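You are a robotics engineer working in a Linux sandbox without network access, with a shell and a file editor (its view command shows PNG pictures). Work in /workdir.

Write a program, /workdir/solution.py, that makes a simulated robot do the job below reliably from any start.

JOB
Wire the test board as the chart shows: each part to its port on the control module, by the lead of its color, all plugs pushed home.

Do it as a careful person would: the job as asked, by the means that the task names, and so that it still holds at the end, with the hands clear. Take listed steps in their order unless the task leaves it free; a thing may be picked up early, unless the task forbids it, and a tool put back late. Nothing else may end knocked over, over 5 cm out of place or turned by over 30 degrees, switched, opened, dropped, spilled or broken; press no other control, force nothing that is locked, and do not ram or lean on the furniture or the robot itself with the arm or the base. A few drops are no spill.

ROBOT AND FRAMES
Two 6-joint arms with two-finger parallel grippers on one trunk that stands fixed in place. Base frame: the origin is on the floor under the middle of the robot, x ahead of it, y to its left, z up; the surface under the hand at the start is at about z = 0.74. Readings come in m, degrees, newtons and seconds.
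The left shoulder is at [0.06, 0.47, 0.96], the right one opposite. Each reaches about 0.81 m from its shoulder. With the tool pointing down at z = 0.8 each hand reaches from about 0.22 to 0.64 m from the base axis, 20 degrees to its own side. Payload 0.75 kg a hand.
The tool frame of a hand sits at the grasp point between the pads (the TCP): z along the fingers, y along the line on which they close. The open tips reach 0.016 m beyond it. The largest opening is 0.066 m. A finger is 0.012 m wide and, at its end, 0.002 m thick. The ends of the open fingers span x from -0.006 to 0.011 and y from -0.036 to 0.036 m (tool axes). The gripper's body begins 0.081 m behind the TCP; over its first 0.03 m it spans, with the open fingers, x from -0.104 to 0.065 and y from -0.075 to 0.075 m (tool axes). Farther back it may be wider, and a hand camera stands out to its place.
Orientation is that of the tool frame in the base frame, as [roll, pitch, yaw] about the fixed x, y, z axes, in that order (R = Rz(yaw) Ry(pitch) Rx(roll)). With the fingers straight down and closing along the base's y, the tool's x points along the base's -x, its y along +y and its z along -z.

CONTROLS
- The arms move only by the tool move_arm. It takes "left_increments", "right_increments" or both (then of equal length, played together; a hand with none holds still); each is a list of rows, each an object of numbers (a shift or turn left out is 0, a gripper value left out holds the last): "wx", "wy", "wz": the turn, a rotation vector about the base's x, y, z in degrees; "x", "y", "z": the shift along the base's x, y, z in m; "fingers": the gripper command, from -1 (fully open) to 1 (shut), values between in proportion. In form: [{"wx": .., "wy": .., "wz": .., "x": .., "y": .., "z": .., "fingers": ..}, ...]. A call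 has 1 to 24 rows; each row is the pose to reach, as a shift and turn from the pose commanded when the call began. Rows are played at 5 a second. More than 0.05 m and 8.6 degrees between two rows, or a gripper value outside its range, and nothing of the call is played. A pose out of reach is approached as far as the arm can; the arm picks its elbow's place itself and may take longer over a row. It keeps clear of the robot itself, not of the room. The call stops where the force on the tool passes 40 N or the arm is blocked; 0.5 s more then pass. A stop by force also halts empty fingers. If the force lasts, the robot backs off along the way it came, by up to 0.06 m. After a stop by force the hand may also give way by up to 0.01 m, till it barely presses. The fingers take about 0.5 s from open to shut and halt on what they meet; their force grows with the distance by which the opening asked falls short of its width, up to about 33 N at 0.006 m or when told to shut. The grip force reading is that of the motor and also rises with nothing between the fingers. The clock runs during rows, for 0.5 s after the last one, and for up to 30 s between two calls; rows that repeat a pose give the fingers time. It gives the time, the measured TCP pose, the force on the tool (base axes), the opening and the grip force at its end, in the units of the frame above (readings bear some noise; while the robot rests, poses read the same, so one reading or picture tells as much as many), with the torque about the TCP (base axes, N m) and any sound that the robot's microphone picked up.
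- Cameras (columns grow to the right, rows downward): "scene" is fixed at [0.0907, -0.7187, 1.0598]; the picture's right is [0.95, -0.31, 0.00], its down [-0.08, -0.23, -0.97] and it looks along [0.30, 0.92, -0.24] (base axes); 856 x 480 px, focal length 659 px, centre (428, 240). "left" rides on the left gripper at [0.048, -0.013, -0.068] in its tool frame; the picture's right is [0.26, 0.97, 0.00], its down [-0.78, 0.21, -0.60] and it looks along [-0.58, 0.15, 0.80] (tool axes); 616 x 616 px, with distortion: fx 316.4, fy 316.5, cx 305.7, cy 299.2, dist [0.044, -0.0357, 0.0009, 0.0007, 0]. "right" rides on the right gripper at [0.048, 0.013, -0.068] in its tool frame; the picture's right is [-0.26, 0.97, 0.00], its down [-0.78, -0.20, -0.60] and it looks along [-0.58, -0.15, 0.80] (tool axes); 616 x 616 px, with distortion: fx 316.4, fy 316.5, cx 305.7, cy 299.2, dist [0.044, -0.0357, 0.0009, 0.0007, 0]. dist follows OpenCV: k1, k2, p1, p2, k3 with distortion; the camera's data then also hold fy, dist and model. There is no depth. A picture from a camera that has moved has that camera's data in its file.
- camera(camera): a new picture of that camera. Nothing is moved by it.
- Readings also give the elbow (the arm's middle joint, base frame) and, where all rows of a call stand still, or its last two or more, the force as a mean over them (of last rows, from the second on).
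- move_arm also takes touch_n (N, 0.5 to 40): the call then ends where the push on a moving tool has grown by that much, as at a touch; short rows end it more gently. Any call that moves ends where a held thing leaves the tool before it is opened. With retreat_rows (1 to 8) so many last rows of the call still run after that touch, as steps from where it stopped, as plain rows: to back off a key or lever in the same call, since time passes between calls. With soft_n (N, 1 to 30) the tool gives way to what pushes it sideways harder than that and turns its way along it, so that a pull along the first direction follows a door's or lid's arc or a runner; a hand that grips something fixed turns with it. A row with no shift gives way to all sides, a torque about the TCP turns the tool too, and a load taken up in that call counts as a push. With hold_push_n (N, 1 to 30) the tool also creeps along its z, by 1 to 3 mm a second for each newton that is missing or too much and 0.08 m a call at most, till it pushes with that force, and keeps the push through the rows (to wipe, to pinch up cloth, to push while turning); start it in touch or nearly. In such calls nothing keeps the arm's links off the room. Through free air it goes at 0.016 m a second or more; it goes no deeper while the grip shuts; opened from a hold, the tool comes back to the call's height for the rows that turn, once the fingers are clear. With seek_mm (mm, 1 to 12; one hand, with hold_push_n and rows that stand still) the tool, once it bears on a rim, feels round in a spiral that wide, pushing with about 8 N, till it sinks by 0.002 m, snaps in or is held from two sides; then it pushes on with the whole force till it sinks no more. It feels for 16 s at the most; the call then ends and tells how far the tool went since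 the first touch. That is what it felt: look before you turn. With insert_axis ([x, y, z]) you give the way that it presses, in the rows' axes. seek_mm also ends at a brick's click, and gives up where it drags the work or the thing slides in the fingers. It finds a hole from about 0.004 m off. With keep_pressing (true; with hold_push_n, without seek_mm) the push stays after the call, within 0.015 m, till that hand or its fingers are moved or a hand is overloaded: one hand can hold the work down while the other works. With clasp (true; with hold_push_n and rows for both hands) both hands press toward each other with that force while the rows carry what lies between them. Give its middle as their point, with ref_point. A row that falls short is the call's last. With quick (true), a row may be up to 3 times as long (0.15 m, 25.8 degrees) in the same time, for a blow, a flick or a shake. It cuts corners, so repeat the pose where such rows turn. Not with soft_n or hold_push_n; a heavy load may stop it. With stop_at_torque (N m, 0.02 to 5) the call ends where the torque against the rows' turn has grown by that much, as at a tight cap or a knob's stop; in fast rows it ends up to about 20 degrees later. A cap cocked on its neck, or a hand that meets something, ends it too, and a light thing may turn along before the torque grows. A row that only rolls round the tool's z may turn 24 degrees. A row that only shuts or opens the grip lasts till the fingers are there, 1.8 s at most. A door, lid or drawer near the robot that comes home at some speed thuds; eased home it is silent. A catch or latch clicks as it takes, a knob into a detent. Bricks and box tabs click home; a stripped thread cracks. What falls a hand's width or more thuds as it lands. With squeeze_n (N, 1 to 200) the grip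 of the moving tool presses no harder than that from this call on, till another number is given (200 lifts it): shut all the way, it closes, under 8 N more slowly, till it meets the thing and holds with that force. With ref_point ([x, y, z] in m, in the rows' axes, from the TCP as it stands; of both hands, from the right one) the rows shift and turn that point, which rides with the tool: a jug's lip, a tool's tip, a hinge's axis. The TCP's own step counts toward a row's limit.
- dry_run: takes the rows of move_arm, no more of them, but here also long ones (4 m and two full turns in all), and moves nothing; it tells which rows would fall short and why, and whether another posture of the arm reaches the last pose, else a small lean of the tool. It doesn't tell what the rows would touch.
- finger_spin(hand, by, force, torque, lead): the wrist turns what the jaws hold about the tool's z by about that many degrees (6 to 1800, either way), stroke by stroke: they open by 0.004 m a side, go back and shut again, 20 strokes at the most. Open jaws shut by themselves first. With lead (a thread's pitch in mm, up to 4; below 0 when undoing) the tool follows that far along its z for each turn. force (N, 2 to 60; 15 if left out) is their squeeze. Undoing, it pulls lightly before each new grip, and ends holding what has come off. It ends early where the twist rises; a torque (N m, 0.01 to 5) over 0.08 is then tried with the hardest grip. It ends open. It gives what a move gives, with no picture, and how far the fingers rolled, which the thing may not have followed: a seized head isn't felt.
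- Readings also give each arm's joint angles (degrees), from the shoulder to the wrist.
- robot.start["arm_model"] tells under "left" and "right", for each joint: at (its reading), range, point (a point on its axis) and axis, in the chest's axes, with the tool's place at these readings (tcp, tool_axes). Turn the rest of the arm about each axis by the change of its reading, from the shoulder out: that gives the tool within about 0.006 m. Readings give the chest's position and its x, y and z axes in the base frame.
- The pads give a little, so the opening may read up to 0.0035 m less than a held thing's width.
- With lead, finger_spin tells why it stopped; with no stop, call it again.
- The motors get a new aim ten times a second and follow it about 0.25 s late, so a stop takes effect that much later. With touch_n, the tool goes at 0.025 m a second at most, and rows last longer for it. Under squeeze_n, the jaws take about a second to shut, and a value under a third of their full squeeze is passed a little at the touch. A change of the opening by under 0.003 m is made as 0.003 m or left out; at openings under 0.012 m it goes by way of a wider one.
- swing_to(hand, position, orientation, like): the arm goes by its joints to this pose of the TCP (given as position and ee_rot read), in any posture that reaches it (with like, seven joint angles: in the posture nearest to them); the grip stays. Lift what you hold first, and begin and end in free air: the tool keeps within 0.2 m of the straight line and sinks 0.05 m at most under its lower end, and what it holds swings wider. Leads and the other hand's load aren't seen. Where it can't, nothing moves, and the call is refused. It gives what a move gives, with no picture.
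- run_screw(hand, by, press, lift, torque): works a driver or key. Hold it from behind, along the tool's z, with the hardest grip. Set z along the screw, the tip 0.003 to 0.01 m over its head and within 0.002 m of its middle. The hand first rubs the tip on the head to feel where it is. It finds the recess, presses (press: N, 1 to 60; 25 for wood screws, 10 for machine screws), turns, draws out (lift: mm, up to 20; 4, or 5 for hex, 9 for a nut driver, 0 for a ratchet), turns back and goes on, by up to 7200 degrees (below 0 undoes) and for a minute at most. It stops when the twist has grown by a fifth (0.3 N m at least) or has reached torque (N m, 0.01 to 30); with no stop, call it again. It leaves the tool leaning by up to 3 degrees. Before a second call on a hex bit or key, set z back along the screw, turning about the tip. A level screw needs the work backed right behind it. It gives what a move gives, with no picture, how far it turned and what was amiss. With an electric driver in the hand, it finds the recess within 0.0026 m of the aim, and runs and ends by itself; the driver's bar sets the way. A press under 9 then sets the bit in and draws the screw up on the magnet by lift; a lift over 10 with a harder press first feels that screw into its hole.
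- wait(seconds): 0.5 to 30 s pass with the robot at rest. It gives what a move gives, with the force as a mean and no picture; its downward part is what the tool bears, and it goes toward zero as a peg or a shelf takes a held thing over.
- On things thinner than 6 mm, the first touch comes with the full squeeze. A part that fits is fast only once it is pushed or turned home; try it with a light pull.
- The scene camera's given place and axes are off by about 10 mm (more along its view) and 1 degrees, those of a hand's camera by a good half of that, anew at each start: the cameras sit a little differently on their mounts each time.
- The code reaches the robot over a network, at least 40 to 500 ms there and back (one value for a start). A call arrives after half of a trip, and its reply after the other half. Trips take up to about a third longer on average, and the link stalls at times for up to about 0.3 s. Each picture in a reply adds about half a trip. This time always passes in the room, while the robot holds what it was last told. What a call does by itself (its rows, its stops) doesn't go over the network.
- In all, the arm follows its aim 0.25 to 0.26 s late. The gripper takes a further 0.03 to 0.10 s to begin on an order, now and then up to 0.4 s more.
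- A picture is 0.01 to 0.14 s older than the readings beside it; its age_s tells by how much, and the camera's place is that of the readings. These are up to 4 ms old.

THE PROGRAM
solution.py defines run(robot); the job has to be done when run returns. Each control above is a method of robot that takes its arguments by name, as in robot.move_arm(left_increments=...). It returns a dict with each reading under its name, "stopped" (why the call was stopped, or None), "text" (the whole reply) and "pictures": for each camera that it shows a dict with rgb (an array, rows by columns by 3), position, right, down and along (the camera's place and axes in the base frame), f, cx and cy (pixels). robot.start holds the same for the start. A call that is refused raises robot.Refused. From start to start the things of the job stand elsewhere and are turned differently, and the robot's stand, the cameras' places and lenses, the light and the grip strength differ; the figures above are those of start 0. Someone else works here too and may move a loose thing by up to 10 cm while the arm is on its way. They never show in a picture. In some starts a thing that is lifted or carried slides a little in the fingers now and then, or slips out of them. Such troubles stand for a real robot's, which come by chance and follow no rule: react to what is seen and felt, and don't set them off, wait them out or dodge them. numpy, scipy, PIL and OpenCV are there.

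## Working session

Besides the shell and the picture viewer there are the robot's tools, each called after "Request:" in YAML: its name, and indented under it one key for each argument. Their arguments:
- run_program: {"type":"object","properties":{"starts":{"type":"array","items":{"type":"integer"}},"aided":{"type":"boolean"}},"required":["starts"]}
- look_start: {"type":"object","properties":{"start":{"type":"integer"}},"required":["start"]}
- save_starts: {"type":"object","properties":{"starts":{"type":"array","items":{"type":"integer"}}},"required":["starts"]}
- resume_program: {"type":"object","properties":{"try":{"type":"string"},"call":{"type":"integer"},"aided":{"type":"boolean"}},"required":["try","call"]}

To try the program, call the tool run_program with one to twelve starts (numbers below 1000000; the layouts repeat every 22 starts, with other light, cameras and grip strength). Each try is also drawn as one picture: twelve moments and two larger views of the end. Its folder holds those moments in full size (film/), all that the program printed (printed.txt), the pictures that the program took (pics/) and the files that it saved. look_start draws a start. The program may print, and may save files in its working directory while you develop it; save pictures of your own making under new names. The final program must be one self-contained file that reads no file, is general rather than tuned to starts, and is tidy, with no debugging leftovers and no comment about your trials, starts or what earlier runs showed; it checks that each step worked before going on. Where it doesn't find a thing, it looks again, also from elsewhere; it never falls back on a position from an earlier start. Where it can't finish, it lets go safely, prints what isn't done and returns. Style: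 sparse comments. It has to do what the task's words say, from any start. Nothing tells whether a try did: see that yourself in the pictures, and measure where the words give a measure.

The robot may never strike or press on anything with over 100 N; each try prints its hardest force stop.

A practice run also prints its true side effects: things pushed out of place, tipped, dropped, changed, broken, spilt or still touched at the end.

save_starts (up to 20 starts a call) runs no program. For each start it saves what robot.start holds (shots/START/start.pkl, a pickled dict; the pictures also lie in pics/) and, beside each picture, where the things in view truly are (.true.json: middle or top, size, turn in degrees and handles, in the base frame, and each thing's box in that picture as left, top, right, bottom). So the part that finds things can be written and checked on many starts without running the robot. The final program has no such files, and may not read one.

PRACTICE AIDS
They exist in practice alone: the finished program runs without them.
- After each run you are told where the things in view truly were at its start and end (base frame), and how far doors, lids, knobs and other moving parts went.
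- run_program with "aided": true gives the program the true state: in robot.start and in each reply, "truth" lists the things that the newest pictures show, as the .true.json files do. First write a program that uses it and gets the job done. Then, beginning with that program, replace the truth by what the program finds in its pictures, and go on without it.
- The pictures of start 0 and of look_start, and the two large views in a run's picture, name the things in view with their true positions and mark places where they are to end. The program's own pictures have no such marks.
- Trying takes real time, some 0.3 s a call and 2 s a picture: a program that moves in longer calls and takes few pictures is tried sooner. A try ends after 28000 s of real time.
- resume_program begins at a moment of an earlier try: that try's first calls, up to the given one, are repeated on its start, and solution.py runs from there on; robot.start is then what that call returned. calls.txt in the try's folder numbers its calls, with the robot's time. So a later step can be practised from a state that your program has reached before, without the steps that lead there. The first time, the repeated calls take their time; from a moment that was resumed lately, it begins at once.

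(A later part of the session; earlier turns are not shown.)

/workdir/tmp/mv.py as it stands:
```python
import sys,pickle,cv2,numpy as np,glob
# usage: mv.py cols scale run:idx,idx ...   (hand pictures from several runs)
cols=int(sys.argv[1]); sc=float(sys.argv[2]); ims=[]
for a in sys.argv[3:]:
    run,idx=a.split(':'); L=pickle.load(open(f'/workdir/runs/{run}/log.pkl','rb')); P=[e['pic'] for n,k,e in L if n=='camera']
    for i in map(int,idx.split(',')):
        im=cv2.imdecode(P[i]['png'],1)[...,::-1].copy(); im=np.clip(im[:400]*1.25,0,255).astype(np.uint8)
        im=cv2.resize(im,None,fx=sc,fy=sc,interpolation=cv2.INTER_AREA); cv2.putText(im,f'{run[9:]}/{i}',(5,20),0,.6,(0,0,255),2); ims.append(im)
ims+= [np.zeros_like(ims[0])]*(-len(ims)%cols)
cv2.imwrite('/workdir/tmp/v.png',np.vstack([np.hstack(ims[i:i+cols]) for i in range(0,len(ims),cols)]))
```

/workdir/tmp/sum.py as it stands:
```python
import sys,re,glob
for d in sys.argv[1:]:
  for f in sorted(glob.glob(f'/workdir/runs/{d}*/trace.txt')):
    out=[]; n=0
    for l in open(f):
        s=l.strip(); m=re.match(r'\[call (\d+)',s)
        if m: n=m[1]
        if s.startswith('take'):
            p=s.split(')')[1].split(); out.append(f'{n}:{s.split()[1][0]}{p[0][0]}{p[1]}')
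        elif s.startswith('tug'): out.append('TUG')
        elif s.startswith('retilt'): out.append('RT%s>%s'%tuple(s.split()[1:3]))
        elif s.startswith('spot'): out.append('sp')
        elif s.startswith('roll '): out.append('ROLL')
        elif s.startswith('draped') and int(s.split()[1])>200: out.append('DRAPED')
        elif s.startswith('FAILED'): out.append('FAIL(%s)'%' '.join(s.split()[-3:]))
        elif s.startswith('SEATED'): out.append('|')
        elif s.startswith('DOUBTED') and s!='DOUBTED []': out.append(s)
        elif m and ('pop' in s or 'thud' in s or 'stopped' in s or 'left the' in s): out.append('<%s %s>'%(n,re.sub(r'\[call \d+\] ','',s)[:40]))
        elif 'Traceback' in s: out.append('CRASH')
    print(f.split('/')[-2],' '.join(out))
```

Request:
run_program:
  starts: [12,14,15,16,17,20,31,32,43,29,23,40]
  aided: true

```text
start 12: the program ran to its end; ended at 699 s after 381 calls; force stops 0; side effects: none; picture: runs/020_start12/film.png
truly, at the start (base frame, m): yellow lead middle [0.312, 0.194, 0.743]; yellow plug middle [0.315, 0.401, 0.748], turned -3.0 degrees; yellow plug middle [0.314, -0.012, 0.748], turned 180.0 degrees; red lead middle [0.332, 0.061, 0.743]; red plug middle [0.332, 0.267, 0.748], turned -1.0 degrees; red plug middle [0.334, -0.145, 0.748], turned -180.0 degrees; white lead middle [0.388, 0.106, 0.743]; white plug middle [0.389, 0.312, 0.748], turned 0.0 degrees; white plug middle [0.387, -0.1, 0.748], turned 180.0 degrees; blue lead middle [0.445, 0.174, 0.743]; blue plug middle [0.457, 0.379, 0.748], turned -3.0 degrees; blue plug middle [0.429, -0.032, 0.748], turned 174.0 degrees; green lead middle [0.462, 0.096, 0.743]; green plug middle [0.477, 0.302, 0.748], turned -5.0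 degrees; green plug middle [0.437, -0.108, 0.748], turned 167.0 degrees; thumb nut middle [0.56, 0.591, 0.864], turned -90.0 degrees
truly, at the end (base frame, m): yellow lead middle [0.432, 0.0, 0.761]; yellow plug middle [0.541, 0.04, 0.78], turned -90.0 degrees; yellow plug middle [0.541, -0.025, 0.78], turned -89.0 degrees; red lead middle [0.444, 0.235, 0.764]; red plug middle [0.54, 0.345, 0.78], turned -89.0 degrees; red plug middle [0.541, 0.12, 0.78], turned -90.0 degrees; white lead middle [0.448, -0.04, 0.76]; white plug middle [0.541, 0.08, 0.78], turned -90.0 degrees; white plug middle [0.541, -0.155, 0.78], turned -90.0 degrees; blue lead middle [0.444, 0.205, 0.759]; blue plug middle [0.541, 0.265, 0.78], turned -91.0 degrees; blue plug middle [0.541, 0.2, 0.78], turned -89.0 degrees; green lead middle [0.455, 0.045, 0.76]; green plug middle [0.541, 0.16, 0.78], turned -91.0 degrees; green plug middle [0.541, -0.09, 0.78], turned -92.0 degrees; thumb nut middle [0.56, 0.591, 0.864], turned -90.0 degrees
All ten plugs are home.
FAILED green wash motor the plug slipped out

start 14: the program ran to its end; ended at 2343 s after 997 calls; force stops 4, the hardest at 48 N; side effects: none; picture: runs/020_start14/film.png
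truly, at the start (base frame, m): yellow lead middle [0.388, 0.261, 0.743]; yellow plug middle [0.358, 0.465, 0.748], turned 7.0 degrees; yellow plug middle [0.412, 0.056, 0.748], turned -175.0 degrees; red lead middle [0.404, 0.287, 0.745]; red plug middle [0.421, 0.485, 0.748], turned 14.0 degrees; red plug middle [0.32, 0.102, 0.748], turned 154.0 degrees; white lead middle [0.364, 0.188, 0.743]; white plug middle [0.312, 0.386, 0.748], turned 20.0 degrees; white plug middle [0.371, -0.016, 0.748], turned 173.0 degrees; blue lead middle [0.377, 0.121, 0.746]; blue plug middle [0.361, 0.325, 0.748], turned 2.0 degrees; blue plug middle [0.409, -0.082, 0.748], turned -170.0 degrees; green lead middle [0.45, 0.099, 0.743]; green plug middle [0.442, 0.305, 0.748], turned 2.0 degrees; green plug middle [0.459, -0.107, 0.748], turned -178.0 degrees; thumb nut middle [0.56, 0.641, 0.864], turned -90.0 degrees
truly, at the end (base frame, m): yellow lead middle [0.411, 0.107, 0.754]; yellow plug middle [0.541, 0.09, 0.78], turned -90.0 degrees; yellow plug middle [0.287, 0.191, 0.749], turned -24.0 degrees; red lead middle [0.444, 0.284, 0.766]; red plug middle [0.541, 0.395, 0.78], turned -89.0 degrees; red plug middle [0.541, 0.17, 0.78], turned -90.0 degrees; white lead middle [0.455, 0.003, 0.766]; white plug middle [0.541, 0.13, 0.78], turned -88.0 degrees; white plug middle [0.54, -0.105, 0.78], turned -88.0 degrees; blue lead middle [0.431, 0.275, 0.759]; blue plug middle [0.54, 0.315, 0.78], turned -90.0 degrees; blue plug middle [0.541, 0.25, 0.78], turned -90.0 degrees; green lead middle [0.474, 0.104, 0.757]; green plug middle [0.541, 0.211, 0.78], turned -91.0 degrees; green plug middle [0.54, -0.04, 0.78], turned -90.0 degrees; thumb nut middle [0.56, 0.641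, 0.864], turned -90.0 degrees
Not done: yellow to door switch
FAILED yellow door switch the plug slipped out ; FAILED yellow door switch the plug was not where it had been seen ; FAILED yellow port 5 the plug did not go home ; FAILED yellow door switch the plug slipped out ; FAILED yellow door switch the fingers did not get down ; FAILED yellow door switch the fingers did not get down ; FAILED yellow door switch the fingers did not get down ; FAILED yellow door switch the cable can't be reached ; FAILED yellow door switch the cable can't be reached ; FAILED yellow door switch the cable can't be reached ; FAILED yellow door switch the cable can't be reach

start 15: the program ran to its end; ended at 854 s after 440 calls; force stops 0; side effects: none; picture: runs/020_start15/film.png
truly, at the start (base frame, m): yellow lead middle [0.305, 0.001, 0.743]; yellow plug middle [0.292, 0.206, 0.748], turned 6.0 degrees; yellow plug middle [0.338, -0.199, 0.748], turned -158.0 degrees; red lead middle [0.329, 0.081, 0.743]; red plug middle [0.322, 0.287, 0.748], turned 2.0 degrees; red plug middle [0.342, -0.124, 0.748], turned -174.0 degrees; white lead middle [0.433, 0.14, 0.744]; white plug middle [0.48, 0.34, 0.748], turned -11.0 degrees; white plug middle [0.369, -0.056, 0.748], turned 158.0 degrees; blue lead middle [0.394, -0.018, 0.743]; blue plug middle [0.36, 0.186, 0.748], turned 9.0 degrees; blue plug middle [0.427, -0.221, 0.748], turned -171.0 degrees; green lead middle [0.456, 0.009, 0.744]; green plug middle [0.424, 0.212, 0.748], turned 8.0 degrees; green plug middle [0.477, -0.196, 0.748], turned -177.0 degrees
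truly, at the end (base frame, m): yellow lead middle [0.432, -0.053, 0.76]; yellow plug middle [0.54, -0.011, 0.78], turned -87.0 degrees; yellow plug middle [0.541, -0.075, 0.78], turned -89.0 degrees; red lead middle [0.444, 0.186, 0.766]; red plug middle [0.541, 0.295, 0.78], turned -90.0 degrees; red plug middle [0.541, 0.07, 0.78], turned -90.0 degrees; white lead middle [0.447, -0.089, 0.759]; white plug middle [0.54, 0.03, 0.78], turned -90.0 degrees; white plug middle [0.541, -0.205, 0.78], turned -91.0 degrees; blue lead middle [0.432, 0.186, 0.76]; blue plug middle [0.541, 0.215, 0.78], turned -90.0 degrees; blue plug middle [0.541, 0.15, 0.78], turned -89.0 degrees; green lead middle [0.452, -0.018, 0.759]; green plug middle [0.541, 0.11, 0.78], turned -90.0 degrees; green plug middle [0.541, -0.14, 0.78], turned -90.0 degrees; thumb nut middle [0.56, 0.541, 0.864], turned -90.0 degrees
All ten plugs are home.
FAILED white port 4 the fingers did not close on the right thing ; FAILED blue port 1 the fingers did not close on the right thing

start 16: the program ran to its end; ended at 1430 s after 606 calls; force stops 1, the hardest at 40 N; side effects: none; picture: runs/020_start16/film.png
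truly, at the start (base frame, m): yellow lead middle [0.23, 0.217, 0.743]; yellow plug middle [0.243, 0.423, 0.748], turned -4.0 degrees; yellow plug middle [0.218, 0.011, 0.748], turned 177.0 degrees; red lead middle [0.308, 0.239, 0.743]; red plug middle [0.32, 0.444, 0.748], turned -6.0 degrees; red plug middle [0.301, 0.034, 0.748], turned 177.0 degrees; white lead middle [0.286, 0.116, 0.744]; white plug middle [0.339, 0.315, 0.748], turned -21.0 degrees; white plug middle [0.253, -0.087, 0.748], turned 169.0 degrees; blue lead middle [0.35, 0.08, 0.743]; blue plug middle [0.378, 0.284, 0.748], turned -8.0 degrees; blue plug middle [0.323, -0.124, 0.748], turned 172.0 degrees; green lead middle [0.406, 0.182, 0.743]; green plug middle [0.387, 0.387, 0.748], turned 5.0 degrees; green plug middle [0.424, -0.023, 0.748], turned -175.0 degrees; thumb nut middle [0.51, 0.641, 0.864], turned -90.0 degrees
truly, at the end (base frame, m): yellow lead middle [0.382, 0.056, 0.761]; yellow plug middle [0.491, 0.09, 0.78], turned -91.0 degrees; yellow plug middle [0.491, 0.025, 0.78], turned -89.0 degrees; red lead middle [0.404, 0.257, 0.765]; red plug middle [0.491, 0.394, 0.78], turned -87.0 degrees; red plug middle [0.491, 0.17, 0.78], turned -89.0 degrees; white lead middle [0.411, 0.008, 0.762]; white plug middle [0.491, 0.13, 0.78], turned -89.0 degrees; white plug middle [0.491, -0.105, 0.78], turned -90.0 degrees; blue lead middle [0.393, 0.246, 0.759]; blue plug middle [0.491, 0.315, 0.78], turned -90.0 degrees; blue plug middle [0.491, 0.25, 0.78], turned -89.0 degrees; green lead middle [0.401, 0.084, 0.758]; green plug middle [0.491, 0.21, 0.78], turned -89.0 degrees; green plug middle [0.491, -0.04, 0.78], turned -91.0 degrees; thumb nut middle [0.51, 0.641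, 0.864], turned -90.0 degrees
All ten plugs are home.
FAILED white port 4 the plug was not where it had been seen ; FAILED white port 4 the plug was not where it had been seen

start 17: the program ran to its end; ended at 825 s after 437 calls; force stops 0; side effects: none; picture: runs/020_start17/film.png
truly, at the start (base frame, m): yellow lead middle [0.274, 0.097, 0.743]; yellow plug middle [0.275, 0.303, 0.748], turned 0.0 degrees; yellow plug middle [0.272, -0.109, 0.748], turned 180.0 degrees; red lead middle [0.347, 0.145, 0.743]; red plug middle [0.373, 0.35, 0.748], turned -7.0 degrees; red plug middle [0.322, -0.059, 0.748], turned 173.0 degrees; white lead middle [0.411, 0.18, 0.743]; white plug middle [0.412, 0.386, 0.748], turned 0.0 degrees; white plug middle [0.409, -0.026, 0.748], turned 180.0 degrees; blue lead middle [0.45, 0.04, 0.743]; blue plug middle [0.439, 0.245, 0.748], turned 3.0 degrees; blue plug middle [0.461, -0.166, 0.748], turned -177.0 degrees; green lead middle [0.471, 0.172, 0.743]; green plug middle [0.459, 0.378, 0.748], turned 4.0 degrees; green plug middle [0.484, -0.033, 0.748], turned -176.0 degrees; thumb nut middle [0.56, 0.591, 0.864], turned -90.0 degrees
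truly, at the end (base frame, m): yellow lead middle [0.432, 0.001, 0.761]; yellow plug middle [0.541, 0.04, 0.78], turned -91.0 degrees; yellow plug middle [0.541, -0.025, 0.78], turned -89.0 degrees; red lead middle [0.445, 0.236, 0.763]; red plug middle [0.541, 0.345, 0.78], turned -90.0 degrees; red plug middle [0.541, 0.12, 0.78], turned -90.0 degrees; white lead middle [0.448, -0.038, 0.76]; white plug middle [0.541, 0.081, 0.78], turned -92.0 degrees; white plug middle [0.541, -0.155, 0.78], turned -91.0 degrees; blue lead middle [0.446, 0.2, 0.761]; blue plug middle [0.541, 0.265, 0.78], turned -90.0 degrees; blue plug middle [0.541, 0.2, 0.78], turned -89.0 degrees; green lead middle [0.461, 0.035, 0.764]; green plug middle [0.541, 0.16, 0.78], turned -91.0 degrees; green plug middle [0.541, -0.09, 0.78], turned -91.0 degrees; thumb nut middle [0.56, 0.591, 0.864], turned -90.0 degrees
All ten plugs are home.

start 20: the program ran to its end; ended at 942 s after 451 calls; force stops 0; side effects: none; picture: runs/020_start20/film.png
truly, at the start (base frame, m): yellow lead middle [0.301, 0.044, 0.743]; yellow plug middle [0.303, 0.25, 0.748], turned -1.0 degrees; yellow plug middle [0.298, -0.162, 0.748], turned 179.0 degrees; red lead middle [0.324, 0.101, 0.743]; red plug middle [0.317, 0.307, 0.748], turned 2.0 degrees; red plug middle [0.32, -0.104, 0.748], turned 176.0 degrees; white lead middle [0.353, -0.025, 0.743]; white plug middle [0.361, 0.181, 0.748], turned -4.0 degrees; white plug middle [0.335, -0.23, 0.748], turned 171.0 degrees; blue lead middle [0.411, -0.016, 0.743]; blue plug middle [0.41, 0.19, 0.748], turned 0.0 degrees; blue plug middle [0.412, -0.222, 0.748], turned -180.0 degrees; green lead middle [0.48, 0.156,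 0.743]; green plug middle [0.475, 0.362, 0.748], turned 1.0 degrees; green plug middle [0.485, -0.05, 0.748], turned -179.0 degrees
truly, at the end (base frame, m): yellow lead middle [0.432, -0.053, 0.76]; yellow plug middle [0.54, -0.011, 0.78], turned -87.0 degrees; yellow plug middle [0.541, -0.075, 0.78], turned -89.0 degrees; red lead middle [0.444, 0.185, 0.765]; red plug middle [0.541, 0.295, 0.78], turned -89.0 degrees; red plug middle [0.541, 0.07, 0.78], turned -90.0 degrees; white lead middle [0.448, -0.093, 0.76]; white plug middle [0.541, 0.03, 0.78], turned -90.0 degrees; white plug middle [0.541, -0.205, 0.78], turned -91.0 degrees; blue lead middle [0.433, 0.183, 0.759]; blue plug middle [0.541, 0.215, 0.78], turned -92.0 degrees; blue plug middle [0.541, 0.15, 0.78], turned -90.0 degrees; green lead middle [0.452, -0.017, 0.759]; green plug middle [0.541, 0.11, 0.78], turned -90.0 degrees; green plug middle [0.541, -0.14, 0.78], turned -91.0 degrees; thumb nut middle [0.56, 0.541, 0.864], turned -90.0 degrees
All ten plugs are home.

start 31: the program ran to its end; ended at 769 s after 415 calls; force stops 0; side effects: none; picture: runs/020_start31/film.png
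truly, at the start (base frame, m): yellow lead middle [0.248, 0.178, 0.744]; yellow plug middle [0.245, 0.384, 0.748], turned 0.0 degrees; yellow plug middle [0.245, -0.028, 0.748], turned 177.0 degrees; red lead middle [0.251, 0.103, 0.743]; red plug middle [0.283, 0.307, 0.748], turned -9.0 degrees; red plug middle [0.221, -0.101, 0.748], turned 174.0 degrees; white lead middle [0.357, 0.215, 0.743]; white plug middle [0.359, 0.421, 0.748], turned -1.0 degrees; white plug middle [0.354, 0.009, 0.748], turned 179.0 degrees; blue lead middle [0.374, 0.066, 0.743]; blue plug middle [0.388, 0.272, 0.748], turned -4.0 degrees; blue plug middle [0.361, -0.139, 0.748], turned 176.0 degrees; green lead middle [0.426, 0.177, 0.743]; green plug middle [0.436, 0.383, 0.748], turned -3.0 degrees; green plug middle [0.416, -0.029, 0.748], turned 177.0 degrees; scaled impeller middle [0.495, 0.55, 0.752], turned -70.0 degrees
truly, at the end (base frame, m): yellow lead middle [0.394, 0.088, 0.761]; yellow plug middle [0.491, 0.09, 0.781], turned -90.0 degrees; yellow plug middle [0.491, 0.025, 0.78], turned -90.0 degrees; red lead middle [0.41, 0.255, 0.769]; red plug middle [0.49, 0.395, 0.78], turned -89.0 degrees; red plug middle [0.491, 0.17, 0.78], turned -89.0 degrees; white lead middle [0.398, 0.01, 0.759]; white plug middle [0.491, 0.13, 0.78], turned -89.0 degrees; white plug middle [0.491, -0.105, 0.78], turned -90.0 degrees; blue lead middle [0.381, 0.279, 0.76]; blue plug middle [0.49, 0.316, 0.78], turned -93.0 degrees; blue plug middle [0.49, 0.25, 0.78], turned -87.0 degrees; green lead middle [0.402, 0.082, 0.759]; green plug middle [0.491, 0.21, 0.78], turned -89.0 degrees; green plug middle [0.491, -0.04, 0.78], turned -91.0 degrees; thumb nut middle [0.51, 0.641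, 0.864], turned -90.0 degrees
All ten plugs are home.

start 32: the program ran to its end; ended at 852 s after 426 calls; force stops 1, the hardest at 41 N; side effects: none; picture: runs/020_start32/film.png
truly, at the start (base frame, m): yellow lead middle [0.289, 0.075, 0.744]; yellow plug middle [0.248, 0.275, 0.748], turned 17.0 degrees; yellow plug middle [0.354, -0.116, 0.748], turned -151.0 degrees; red lead middle [0.259, -0.036, 0.743]; red plug middle [0.267, 0.17, 0.748], turned -5.0 degrees; white lead middle [0.321, -0.015, 0.743]; white plug middle [0.306, 0.188, 0.748], turned 11.0 degrees; white plug middle [0.319, -0.22, 0.748], turned -177.0 degrees; blue lead middle [0.353, 0.051, 0.743]; blue plug middle [0.308, 0.252, 0.748], turned 18.0 degrees; blue plug middle [0.394, -0.151, 0.748], turned -168.0 degrees; green lead middle [0.42, -0.061, 0.743]; green plug middle [0.411, 0.145, 0.748], turned 2.0 degrees; green plug middle [0.429, -0.267, 0.748], turned -178.0 degrees; scaled impeller middle [0.495, 0.4, 0.752], turned -70.0 degrees; thumb nut middle [0.51, 0.491, 0.864], turned -90.0 degrees
truly, at the end (base frame, m): yellow lead middle [0.382, -0.1, 0.761]; yellow plug middle [0.491, -0.06, 0.78], turned -90.0 degrees; yellow plug middle [0.491, -0.125, 0.78], turned -88.0 degrees; red lead middle [0.394, 0.137, 0.764]; red plug middle [0.491, 0.245, 0.78], turned -90.0 degrees; red plug middle [0.49, 0.021, 0.78], turned -93.0 degrees; white lead middle [0.398, -0.14, 0.759]; white plug middle [0.491, -0.02, 0.78], turned -90.0 degrees; white plug middle [0.49, -0.255, 0.78], turned -90.0 degrees; blue lead middle [0.392, 0.109, 0.758]; blue plug middle [0.491, 0.165, 0.78], turned -90.0 degrees; blue plug middle [0.491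, 0.1, 0.78], turned -88.0 degrees; green lead middle [0.408, -0.051, 0.76]; green plug middle [0.491, 0.06, 0.78], turned -90.0 degrees; green plug middle [0.491, -0.19, 0.78], turned -92.0 degrees; thumb nut middle [0.51, 0.491, 0.864], turned -90.0 degrees
All ten plugs are home.
FAILED yellow port 5 the fingers did not get down

start 43: the program ran to its end; ended at 845 s after 396 calls; force stops 0; side effects: none; picture: runs/020_start43/film.png
truly, at the start (base frame, m): yellow lead middle [0.279, 0.239, 0.743]; yellow plug middle [0.312, 0.439, 0.748], turned -2.0 degrees; yellow plug middle [0.263, 0.039, 0.748], turned -170.0 degrees; red lead middle [0.271, 0.081, 0.744]; red plug middle [0.246, 0.285, 0.748], turned 13.0 degrees; red plug middle [0.278, -0.125, 0.748], turned -179.0 degrees; white lead middle [0.308, 0.181, 0.744]; white plug middle [0.262, 0.38, 0.748], turned 20.0 degrees; white plug middle [0.336, -0.023, 0.748], turned -172.0 degrees; blue lead middle [0.384, 0.286, 0.744]; blue plug middle [0.399, 0.492, 0.748], turned -4.0 degrees; blue plug middle [0.368, 0.081, 0.748], turned 174.0 degrees; green lead middle [0.379, 0.135, 0.743]; green plug middle [0.333, 0.336, 0.748], turned 13.0 degrees; green plug middle [0.425, -0.066, 0.748], turned -167.0 degrees; scaled impeller middle [0.495, 0.55, 0.752], turned -70.0 degrees
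truly, at the end (base frame, m): yellow lead middle [0.388, 0.087, 0.76]; yellow plug middle [0.491, 0.091, 0.78], turned -93.0 degrees; yellow plug middle [0.491, 0.025, 0.78], turned -91.0 degrees; red lead middle [0.442, 0.297, 0.78]; red plug middle [0.491, 0.395, 0.78], turned -92.0 degrees; red plug middle [0.491, 0.17, 0.781], turned -90.0 degrees; white lead middle [0.397, 0.011, 0.759]; white plug middle [0.491, 0.13, 0.78], turned -88.0 degrees; white plug middle [0.491, -0.105, 0.78], turned -90.0 degrees; blue lead middle [0.383, 0.269, 0.76]; blue plug middle [0.491, 0.315, 0.78], turned -90.0 degrees; blue plug middle [0.49, 0.249, 0.78], turned -87.0 degrees; green lead middle [0.402, 0.082, 0.759]; green plug middle [0.491, 0.21, 0.78], turned -89.0 degrees; green plug middle [0.491, -0.04, 0.78], turned -90.0 degrees; thumb nut middle [0.51, 0.641, 0.864], turned -90.0 degrees
All ten plugs are home.

start 29: the program ran to its end; ended at 627 s after 345 calls; force stops 0; side effects: none; picture: runs/020_start29/film.png
truly, at the start (base frame, m): yellow lead middle [0.34, 0.228, 0.743]; yellow plug middle [0.37, 0.431, 0.748], turned -7.0 degrees; yellow plug middle [0.305, 0.024, 0.748], turned 172.0 degrees; red lead middle [0.339, 0.067, 0.744]; red plug middle [0.292, 0.267, 0.748], turned 12.0 degrees; red plug middle [0.353, -0.134, 0.748], turned 171.0 degrees; white lead middle [0.371, 0.123, 0.745]; white plug middle [0.376, 0.322, 0.748], turned 14.0 degrees; white plug middle [0.323, -0.075, 0.748], turned 169.0 degrees; blue lead middle [0.415, 0.166, 0.743]; blue plug middle [0.43, 0.372, 0.748], turned -4.0 degrees; blue plug middle [0.4, -0.039, 0.748], turned 176.0 degrees; green lead middle [0.46, 0.077, 0.743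]; green plug middle [0.466, 0.283, 0.748], turned -2.0 degrees; green plug middle [0.454, -0.129, 0.748], turned 178.0 degrees
truly, at the end (base frame, m): yellow lead middle [0.483, 0.116, 0.779]; yellow plug middle [0.541, 0.09, 0.78], turned -91.0 degrees; yellow plug middle [0.54, 0.026, 0.78], turned -93.0 degrees; red lead middle [0.444, 0.288, 0.764]; red plug middle [0.541, 0.17, 0.78], turned -90.0 degrees; white lead middle [0.447, 0.009, 0.76]; white plug middle [0.541, 0.13, 0.78], turned -89.0 degrees; white plug middle [0.541, -0.105, 0.78], turned -91.0 degrees; blue lead middle [0.432, 0.279, 0.759]; blue plug middle [0.541, 0.315, 0.78], turned -90.0 degrees; blue plug middle [0.541, 0.25, 0.78], turned -89.0 degrees; green lead middle [0.452, 0.083, 0.757]; green plug middle [0.541, 0.21, 0.78], turned -90.0 degrees; green plug middle [0.54, -0.039, 0.78], turned -92.0 degrees; scaled impeller middle [0.545, 0.55, 0.752], turned -70.0 degrees; pump housing middle [0.546, 0.695, 0.851], turned -90.0 degrees
All ten plugs are home.

start 23: the program ran to its end; ended at 803 s after 411 calls; force stops 1, the hardest at 40 N; side effects: none; picture: runs/020_start23/film.png
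truly, at the start (base frame, m): yellow lead middle [0.324, 0.208, 0.743]; yellow plug middle [0.344, 0.413, 0.748], turned -4.0 degrees; yellow plug middle [0.29, 0.005, 0.748], turned 168.0 degrees; red lead middle [0.309, 0.049, 0.745]; red plug middle [0.291, 0.254, 0.748], turned 12.0 degrees; red plug middle [0.302, -0.157, 0.748], turned 176.0 degrees; white lead middle [0.433, 0.205, 0.743]; white plug middle [0.485, 0.403, 0.748], turned -14.0 degrees; white plug middle [0.412, 0.004, 0.748], turned -176.0 degrees; blue lead middle [0.379, 0.054, 0.743]; blue plug middle [0.406, 0.258, 0.748], turned -6.0 degrees; blue plug middle [0.359, -0.151, 0.748], turned 173.0 degrees; green lead middle [0.429, 0.139, 0.745]; green plug middle [0.413, 0.345, 0.748], turned 1.0 degrees; green plug middle [0.454, -0.065, 0.748], turned -174.0 degrees; thumb nut middle [0.56, 0.591, 0.864], turned -90.0 degrees
truly, at the end (base frame, m): yellow lead middle [0.512, 0.069, 0.788]; yellow plug middle [0.541, 0.041, 0.78], turned -91.0 degrees; yellow plug middle [0.54, -0.024, 0.78], turned -93.0 degrees; red lead middle [0.443, 0.235, 0.766]; red plug middle [0.54, 0.345, 0.78], turned -89.0 degrees; red plug middle [0.54, 0.121, 0.781], turned -93.0 degrees; white lead middle [0.449, -0.039, 0.758]; white plug middle [0.541, 0.08, 0.78], turned -89.0 degrees; white plug middle [0.541, -0.155, 0.78], turned -91.0 degrees; blue lead middle [0.432, 0.238, 0.76]; blue plug middle [0.541, 0.265, 0.78], turned -91.0 degrees; blue plug middle [0.541, 0.2, 0.78], turned -90.0 degrees; green lead middle [0.452, 0.032, 0.761]; green plug middle [0.541, 0.16, 0.78], turned -89.0 degrees; green plug middle [0.541, -0.09, 0.78], turned -90.0 degrees; thumb nut middle [0.56, 0.591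, 0.864], turned -90.0 degrees
All ten plugs are home.
FAILED yellow port 5 the fingers did not close on the right thing

start 40: the program ran to its end; ended at 1731 s after 857 calls; force stops 2, the hardest at 40 N; side effects: none; picture: runs/020_start40/film.png
truly, at the start (base frame, m): yellow lead middle [0.405, 0.149, 0.743]; yellow plug middle [0.405, 0.355, 0.748], turned -2.0 degrees; yellow plug middle [0.397, -0.057, 0.748], turned 173.0 degrees; red lead middle [0.349, 0.112, 0.743]; red plug middle [0.348, 0.318, 0.748], turned 0.0 degrees; red plug middle [0.349, -0.094, 0.748], turned -180.0 degrees; white lead middle [0.386, 0.008, 0.743]; white plug middle [0.389, 0.214, 0.748], turned 0.0 degrees; white plug middle [0.381, -0.198, 0.748], turned 179.0 degrees; blue lead middle [0.426, 0.09, 0.743]; blue plug middle [0.421, 0.296, 0.748], turned 3.0 degrees; blue plug middle [0.433, -0.116, 0.748], turned -175.0 degrees; green lead middle [0.464, 0.019, 0.743]; green plug middle [0.457, 0.225, 0.748], turned 2.0 degrees; green plug middle [0.47, -0.187, 0.748], turned -178.0 degrees; thumb nut middle [0.56, 0.541, 0.864], turned -90.0 degrees
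truly, at the end (base frame, m): yellow lead middle [0.43, -0.049, 0.761]; yellow plug middle [0.54, -0.01, 0.78], turned -88.0 degrees; yellow plug middle [0.541, -0.075, 0.78], turned -89.0 degrees; red lead middle [0.454, 0.16, 0.762]; red plug middle [0.541, 0.295, 0.78], turned -89.0 degrees; red plug middle [0.54, 0.069, 0.78], turned -87.0 degrees; white lead middle [0.454, -0.074, 0.76]; white plug middle [0.541, 0.03, 0.78], turned -92.0 degrees; white plug middle [0.541, -0.204, 0.78], turned -92.0 degrees; blue lead middle [0.46, 0.14, 0.762]; blue plug middle [0.541, 0.215, 0.78], turned -90.0 degrees; blue plug middle [0.541, 0.15, 0.78], turned -89.0 degrees; green lead middle [0.452, -0.012, 0.758]; green plug middle [0.541, 0.109, 0.78], turned -87.0 degrees; green plug middle [0.54, -0.139, 0.78], turned -92.0 degrees; thumb nut middle [0.56, 0.541, 0.864], turned -90.0 degrees
All ten plugs are home.
FAILED white port 4 the fingers did not close on the right thing ; FAILED yellow port 5 inspection the fingers did not close on the right thing ; FAILED yellow door switch inspection the fingers did not close on the right thing ; FAILED yellow port 5 the lead or the hand caught on something ; FAILED yellow port 5 the fingers did not get down ; FAILED yellow port 5 the plug was not where it had been seen ; FAILED yellow port 5 the plug was not where it had been seen ; FAILED yellow port 5 the cable was not where it had been seen ; FAILED yellow port 5 the plug was not where it had been seen ; F
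```

```bash
cd /workdir
cp -r src old/src_020; python3 tmp/sum.py 020 | sed 's/stopped in row [0-9]* //g' | cut -c1-1900
```

```text
020_start12 40:gr5 sp RT4>30 FAIL(plug slipped out) 63:gr30 | 89:gl20 | 114:bl20 | 156:bl40 | 183:wr15 | 209:wl15 sp RT14>30 | 246:rl20 | 271:rl20 | 298:yr5 sp RT4>40 | 336:yl40 |
020_start14 46:gr0 sp RT2>40 | 83:gl20 | 108:bl20 | 135:bl20 | 160:yl40 DRAPED FAIL(plug slipped out) 174:yl0 FAIL(had been seen) 180:yl10 TUG 190:yl10 sp ROLL 204:yl10 sp ROLL 220:yr-10 sp ROLL 237:yr0 sp ROLL 252:yr0 sp ROLL 268:yr0 sp ROLL 283:yr0 sp ROLL 305:yl-15 sp ROLL 321:yN{} TUG 331:yN{} TUG 341:yl25 <364 (left hand): the arm w> <365 (left hand): the arm wa> <366 (left hand): the arm wa> FAIL(not go home) sp 375:yl40 TUG 387:yl40 | 413:rl20 | 438:rl20 | 464:wr0 sp RT0>25 | 501:wl20 <530 heard: snap | (left ha> | 555:yr10 sp ROLL <563 (right hand): the force> FAIL(plug slipped out) <565 (right hand): the force> 567:yN{} TUG FAIL(not get down) 576:yN{} TUG <581 (right hand): the force> FAIL(not get down) 585:yN{} TUG <591 (left hand): the force > FAIL(not get down) 597:yN{} FAIL(can't be reached) 599:yN{} FAIL(can't be reached) 601:yN{} FAIL(can't be reached) 603:yN{} FAIL(can't be reached) 605:yN{} FAIL(can't be reached) 607:yN{} FAIL(can't be reached) 629:yN{} FAIL(can't be reached) 631:yN{} FAIL(can't be reached) 633:yN{} FAIL(can't be reached) 635:yN{} FAIL(can't be reached) 637:yN{} FAIL(can't be reached) 639:yN{} FAIL(can't be reached) 641:yN{} FAIL(can't be reached) 643:yN{} FAIL(can't be reached) 645:yN{} FAIL(can't be reached) 647:yN{} FAIL(can't be reached) 669:yN{} TUG 682:yr40 sp 698:yl20 TUG 710:yr30 sp ROLL 726:yl-15 sp ROLL 743:yr25 TUG 759:yr30 FAIL(the right thing) 772:yl-10 sp ROLL 786:yl-15 sp ROLL 801:yl-15 sp ROLL 836:yl-15 sp ROLL 852:yl-15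 sp ROLL 868:yl20 sp ROLL 883:yl15 sp ROLL 899:yl-20 sp ROLL 914:yl15 FAIL(the right thing) 925:yl-20 TUG 935:yl-20 sp ROLL 949:yl-20 sp ROLL 963:yl-20 sp ROLL
020_start15 46:gr20 | 72:gl20 | 98:wr10 | 127:wl15 sp RT15>40 sp RT25>40 FAIL(the right thing) 158:wl-15 sp RT-15>40 | 192:bl20 | 219:br20 FAIL(the right thing) 230:br-10 sp 245:bl20 | 289:rl20 | 315:rl40 | 341:yr35 | 367:yl20 sp 383:yr20 sp RT20>40 <413 heard: snap | (right ha> |
020_start16 44:gr-15 sp RT-9>30 sp RT24>30 sp RT32>30 | 100:gl20 | 125:bl20 | 148:bl20 | 193:rl20 | 218:rl20 | 246:wl20 sp 265:wr-5 <287 (right hand): the force> | 295:wl-5 TUG 309:wl20 FAIL(had been seen) 315:wl0 FAIL(had been seen) 321:wl-20 TUG 331:wl-20 sp ROLL 346:wl-20 sp ROLL 362:wN{} TUG 372:wl-20 sp ROLL 388:wl30 sp ROLL 402:wl-20 sp ROLL 418:yN{} TUG 428:yl40 | 455:yl20 | 501:wl-20 sp ROLL 517:wl-20 sp ROLL 532:wl10 sp ROLL 546:wl-20 sp ROLL 561:wl25 |
020_start17 46:gN{} TUG 58:gl30 sp 74:gr25 | 100:gl20 TUG 114:gl20 | 139:bl20 | 164:bl40 TUG 178:bN{} TUG 191:bl30 | 218:wr-10 sp RT-11>20 | 256:wl30 | 281:rl20 | 306:rl20 | 332:yl20 sp 349:yr15 sp RT14>40 | 383:yl5 sp RT4>40 |
020_start20 50:gr-20 sp RT-22>20 | 85:gl20 | 110:bl20 | 136:br20 sp 152:bl20 TUG 167:bl20 TUG 181:bl25 | 207:wr20 | 233:wl20 sp RT-13>40 sp RT31>40 sp 266:wl20 sp RT19>40 | 300:rl20 | 326:rl40 | 353:yr30 | 379:yl20 sp 394:yr20 sp RT20>40 <424 heard: snap | (right ha> |
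020_start23 45:wr-20 sp RT-22>20 | 84:wl30 | 109:gr0 sp RT-1>25 | 144:gl20 | 169:bl20 | 195:bl20 | 223:yr-5 sp RT-7>40 sp 248:yr40 <269 heard: snap | (right ha> | 278:yl40 <284 (left hand): the force > FAIL(the right thing) 289:yl40 TUG 303:yl10 sp RT-20>40 | 336:rl-5 | 364:rl20 |
020_start29 46:gr10 sp RT8>40 | 82:gl20 | 107:bl20 | 132:bl20 | 159:wr20 | 186:wl0 sp RT1>20 | 220:yl40 | 247:yl35 | 272:rl20 | 298:rl20 |
020_start31 42:gr-10 sp RT-10>30 | 79:gl20 | 104:bl20 | 129:bl20 | 222:wr-5 sp RT-6>20 | 261:wl20 | 287:rl10 | 317:rl15 | 342:yl40 | 369:yl20 |
020_start32 40:gr20 | 68:gl20 | 93:bl20 | 122:br20 TUG 134:br20 sp 149:bl20 TUG 163:bl40 | 190:wr20 | 216:wr40 | 242:yr20 | 269:yl20 <274 (left hand): the force > FAIL(not get down) 278:yl-5 TUG 292:yl-10 sp 308:yr20 | 335:rr35 sp 352:rl20 | 378:rl40 <400 heard: snap | (left han> |
020_start40 40:gr10 | 66:gl20 | 91:bl20 | 117:br5 TUG 129:br-20 sp 146:bl20 | 174:yr0 sp RT0>40 | 209:yl20 sp 224:yr20 sp RT21>40 <255 (right hand): the arm w> <256 heard: snap | (right ha> | 262:wr20 | 288:wl20 sp RT-15>40 sp RT37>40 FAIL(the right thing) 317:wN{} TUG 330:wr20 DRAPED DRAPED DRAPED sp <347 heard: pop, pop> 355:wl-10 sp RT-20>40 | 391:rl20 | 416:rl35 | FAIL(the right thing) FAIL(the right thing) DOUBTED ['port 5', 'door switch'] 476:yl25 DRAPED DRAPED sp 499:yr20 | 525:yl30 sp <535 (left hand): the force > FAIL(caught on something) sp <537 (left hand): the force > 541:yl40 FAIL(not get down) 551:yl35 TUG <602 (left hand): the arm wa> <603 (left hand): the arm wa> <604 (left hand): the arm wa> <605 (left hand): the arm wa> DOUBTED ['port 4'] 625:yl35 FAIL(had been seen) 687:yl25 FAIL(had been seen) 701:yl40 TUG FAIL(had been seen) 763:yl40 FAIL(had been seen) 777:yl25 TUG 791:yl40 FAIL(had been seen) 797:yN{} TUG 807:yr40 <829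 (right hand): the arm w> <830 heard: snap | (right ha> |
020_start43 39:bl20 | 64:bl20 | 94:gr0 sp RT0>35 | 129:gl20 | 155:wr10 | 181:wl15 TUG 195:wl20 | 220:yN{} TUG 230:yl40 DRAPED DRAPED DRAPED | 264:yl20 | 292:rl0 sp ROLL 308:rl0 sp ROLL 325:rl20 | 350:rl20 |
```

```bash
cd /workdir; cat > tmp/ro.py <<'E'
import sys,re,glob
for d in sys.argv[1:]:
  for f in sorted(glob.glob(f'/workdir/runs/{d}*/trace.txt')):
    L=[l.strip() for l in open(f)]; n=pic=0; take=grip=spot=place=None
    for i,s in enumerate(L):
        m=re.match(r'\[call (\d+)(?: pic (\d+))?',s)
        if m: n=m[1]; pic=m[2] or pic
        if s.startswith('take'): take=s[5:s.index(' for')]
        if s.startswith('grip'): grip=s[5:]
        if s.startswith('spot'): spot=s[5:]
        if s.startswith('roll '):
            nxt=next((x for x in L[i:] if x.startswith('take')),'')
            print(f.split('/')[-2][9:],n,'p%s'%pic,take,grip,'spot',spot,s,'->',nxt[nxt.find('('):nxt.find(')')+1])
E
python3 tmp/ro.py 020
```

```text
14 194 p50 yellow (463 102 742 | r91 p-0 h-58) left 10 0.0148 spot (471 129 743 | r0 p0 h-57) -1.2 roll 1 4 -1.2 -> (477 121 748 | r91 p-2 h-65)
14 208 p53 yellow (477 121 748 | r91 p-2 h-65) left 10 0.0148 spot (293 53 743 | r0 p0 h-29) 0.0 roll -1 5 0.0 -> (260 74 743 | r91 p1 h-69)
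14 225 p56 yellow (260 74 743 | r91 p1 h-69) right -10 0.0148 spot (293 8 743 | r0 p0 h1) 0.0 roll 1 5 0.0 -> (288 7 746 | r87 p-0 h-12)
14 242 p59 yellow (288 7 746 | r87 p-0 h-12) right 0 0.0148 spot (354 -127 743 | r0 p0 h58) -0.6 roll -1 4 -0.6 -> (351 -138 744 | r90 p-0 h30)
14 256 p62 yellow (351 -138 744 | r90 p-0 h30) right 0 0.0148 spot (354 -97 743 | r0 p0 h31) 0.0 roll 1 5 0.0 -> (342 -113 744 | r89 p-0 h12)
14 272 p65 yellow (342 -113 744 | r89 p-0 h12) right 0 0.0148 spot (399 -97 743 | r0 p0 h81) 0.0 roll -1 5 0.0 -> (355 -108 743 | r91 p1 h29)
14 287 p68 yellow (355 -108 743 | r91 p1 h29) right 0 0.0148 spot (339 -82 743 | r0 p0 h30) 0.0 roll 1 5 0.0 -> (382 190 744 | r89 p0 h132)
14 310 p74 yellow (382 190 744 | r89 p0 h132) left -15 0.0148 spot (293 218 744 | r0 p0 h99) -0.0 roll 1 4 -0.0 -> (268 213 745 | r-0 p-1 h128)
14 559 p139 yellow (483 -93 745 | r90 p0 h118) right 10 0.0155 spot (413 -111 745 | r0 p0 h84) 0.0 roll -1 5 0.0 -> (485 -100 746 | r1 p-0 h131)
14 715 p191 yellow (392 5 746 | r40 p-0 h31) right 30 0.015 spot (368 -6 745 | r0 p0 h31) 0.0 roll 1 5 0.0 -> (368 -4 746 | r90 p0 h63)
14 731 p194 yellow (368 -4 746 | r90 p0 h63) left -15 0.0148 spot (383 84 745 | r0 p0 h27) 0.0 roll -1 5 0.0 -> (389 54 752 | r111 p-2 h9)
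14 776 p203 yellow (392 36 746 | r91 p-1 h34) left -10 0.0148 spot (353 189 745 | r0 p0 h-35) -0.0 roll 1 4 -0.0 -> (353 148 746 | r89 p1 h-4)
14 790 p206 yellow (353 148 746 | r89 p1 h-4) left -15 0.0148 spot (338 174 745 | r0 p0 h-3) 0.0 roll -1 5 0.0 -> (356 159 748 | r58 p-1 h-8)
14 805 p209 yellow (356 159 748 | r58 p-1 h-8) left -15 0.0148 spot (413 159 745 | r0 p0 h-77) 0.0 roll 1 5 0.0 -> (410 158 746 | r88 p1 h-39)
14 840 p221 yellow (410 158 746 | r88 p1 h-39) left -15 0.0148 spot (397 174 745 | r0 p0 h31) 0.0 roll -1 5 0.0 -> (397 159 751 | r-58 p-3 h-18)
14 856 p224 yellow (397 159 751 | r-58 p-3 h-18) left -15 0.015 spot (382 159 745 | r0 p0 h-87) 0.0 roll 1 5 0.0 -> (412 172 750 | r-16 p-6 h-32)
14 872 p227 yellow (412 172 750 | r-16 p-6 h-32) left 20 0.0148 spot (382 159 745 | r0 p0 h-29) 0.0 roll -1 5 0.0 -> (377 157 749 | r-22 p-1 h-17)
14 887 p230 yellow (377 157 749 | r-22 p-1 h-17) left 15 0.0148 spot (367 129 745 | r0 p0 h-51) 0.0 roll 1 5 0.0 -> (386 152 751 | r-16 p-9 h-15)
14 903 p233 yellow (386 152 751 | r-16 p-9 h-15) left -20 0.015 spot (352 144 745 | r0 p0 h-13) 0.0 roll -1 5 0.0 -> (349 145 749 | r-22 p-3 h-10)
14 939 p241 yellow (318 122 746 | r89 p-0 h19) left -20 0.0148 spot (292 189 745 | r0 p0 h90) -1.1 roll 1 4 -1.1 -> (299 171 746 | r90 p-1 h76)
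14 953 p244 yellow (299 171 746 | r90 p-1 h76) left -20 0.0148 spot (352 174 745 | r0 p0 h41) -0.1 roll -1 4 -0.1 -> (352 163 747 | r90 p-1 h27)
14 967 p247 yellow (352 163 747 | r90 p-1 h27) left -20 0.0148 spot (292 189 745 | r0 p0 h98) 0.0 roll 1 5 0.0 -> 
16 335 p84 white (297 103 744 | r90 p-0 h59) left -20 0.015 spot (306 106 744 | r0 p0 h24) 0.0 roll -1 5 0.0 -> (306 108 746 | r71 p1 h44)
16 350 p87 white (306 108 746 | r71 p1 h44) left -20 0.015 spot (306 106 744 | r0 p0 h114) 0.0 roll 1 5 0.0 -> (282 120 747 | r78 p-1 h83)
16 376 p92 white (304 141 745 | r84 p-3 h73) left -20 0.015 spot (306 136 744 | r0 p0 h4) 0.0 roll -1 5 0.0 -> (310 129 748 | r25 p-4 h20)
16 392 p95 white (310 129 748 | r25 p-4 h20) left 30 0.015 spot (322 151 744 | r0 p0 h-16) -1.1 roll 1 4 -1.1 -> (317 155 744 | r90 p-1 h19)
16 406 p98 white (317 155 744 | r90 p-1 h19) left -20 0.015 spot (307 151 744 | r0 p0 h19) 0.0 roll -1 5 0.0 -> (209 18 744 | r-1 p-1 h-94)
16 505 p126 white (341 143 746 | r88 p-5 h-2) left -20 0.015 spot (352 150 744 | r0 p0 h-72) 0.0 roll 1 5 0.0 -> (360 142 747 | r81 p-14 h-55)
16 521 p129 white (360 142 747 | r81 p-14 h-55) left -20 0.015 spot (277 136 744 | r0 p0 h-20) 0.0 roll -1 5 0.0 -> (277 126 747 | r37 p-1 h-14)
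16 536 p132 white (277 126 747 | r37 p-1 h-14) left 10 0.015 spot (307 150 744 | r0 p0 h-15) -5.7 roll 1 3 -5.7 -> (309 147 746 | r82 p0 h-22)
16 550 p135 white (309 147 746 | r82 p0 h-22) left -20 0.015 spot (307 150 744 | r0 p0 h13) 0.0 roll -1 6 0.0 -> (308 140 744 | r0 p-0 h-26)
43 297 p76 red (311 114 747 | r94 p1 h176) left 0 0.0148 spot (324 166 745 | r0 p0 h141) -1.4 roll -1 4 -1.4 -> (299 94 745 | r91 p-2 h-157)
43 313 p79 red (299 94 745 | r91 p-2 h-157) left 0 0.0148 spot (415 47 745 | r0 p0 h-86) -1.2 roll 1 4 -0.4 -> (338 68 749 | r-17 p0 h-106)
```

```bash
cd /workdir; python3 tmp/mv.py 4 0.68 020_start14:48,50,51,53,54,56,57,59,60,62,63,65,66,68,72,74,204,206,207,209
```

```text
(no output)
```

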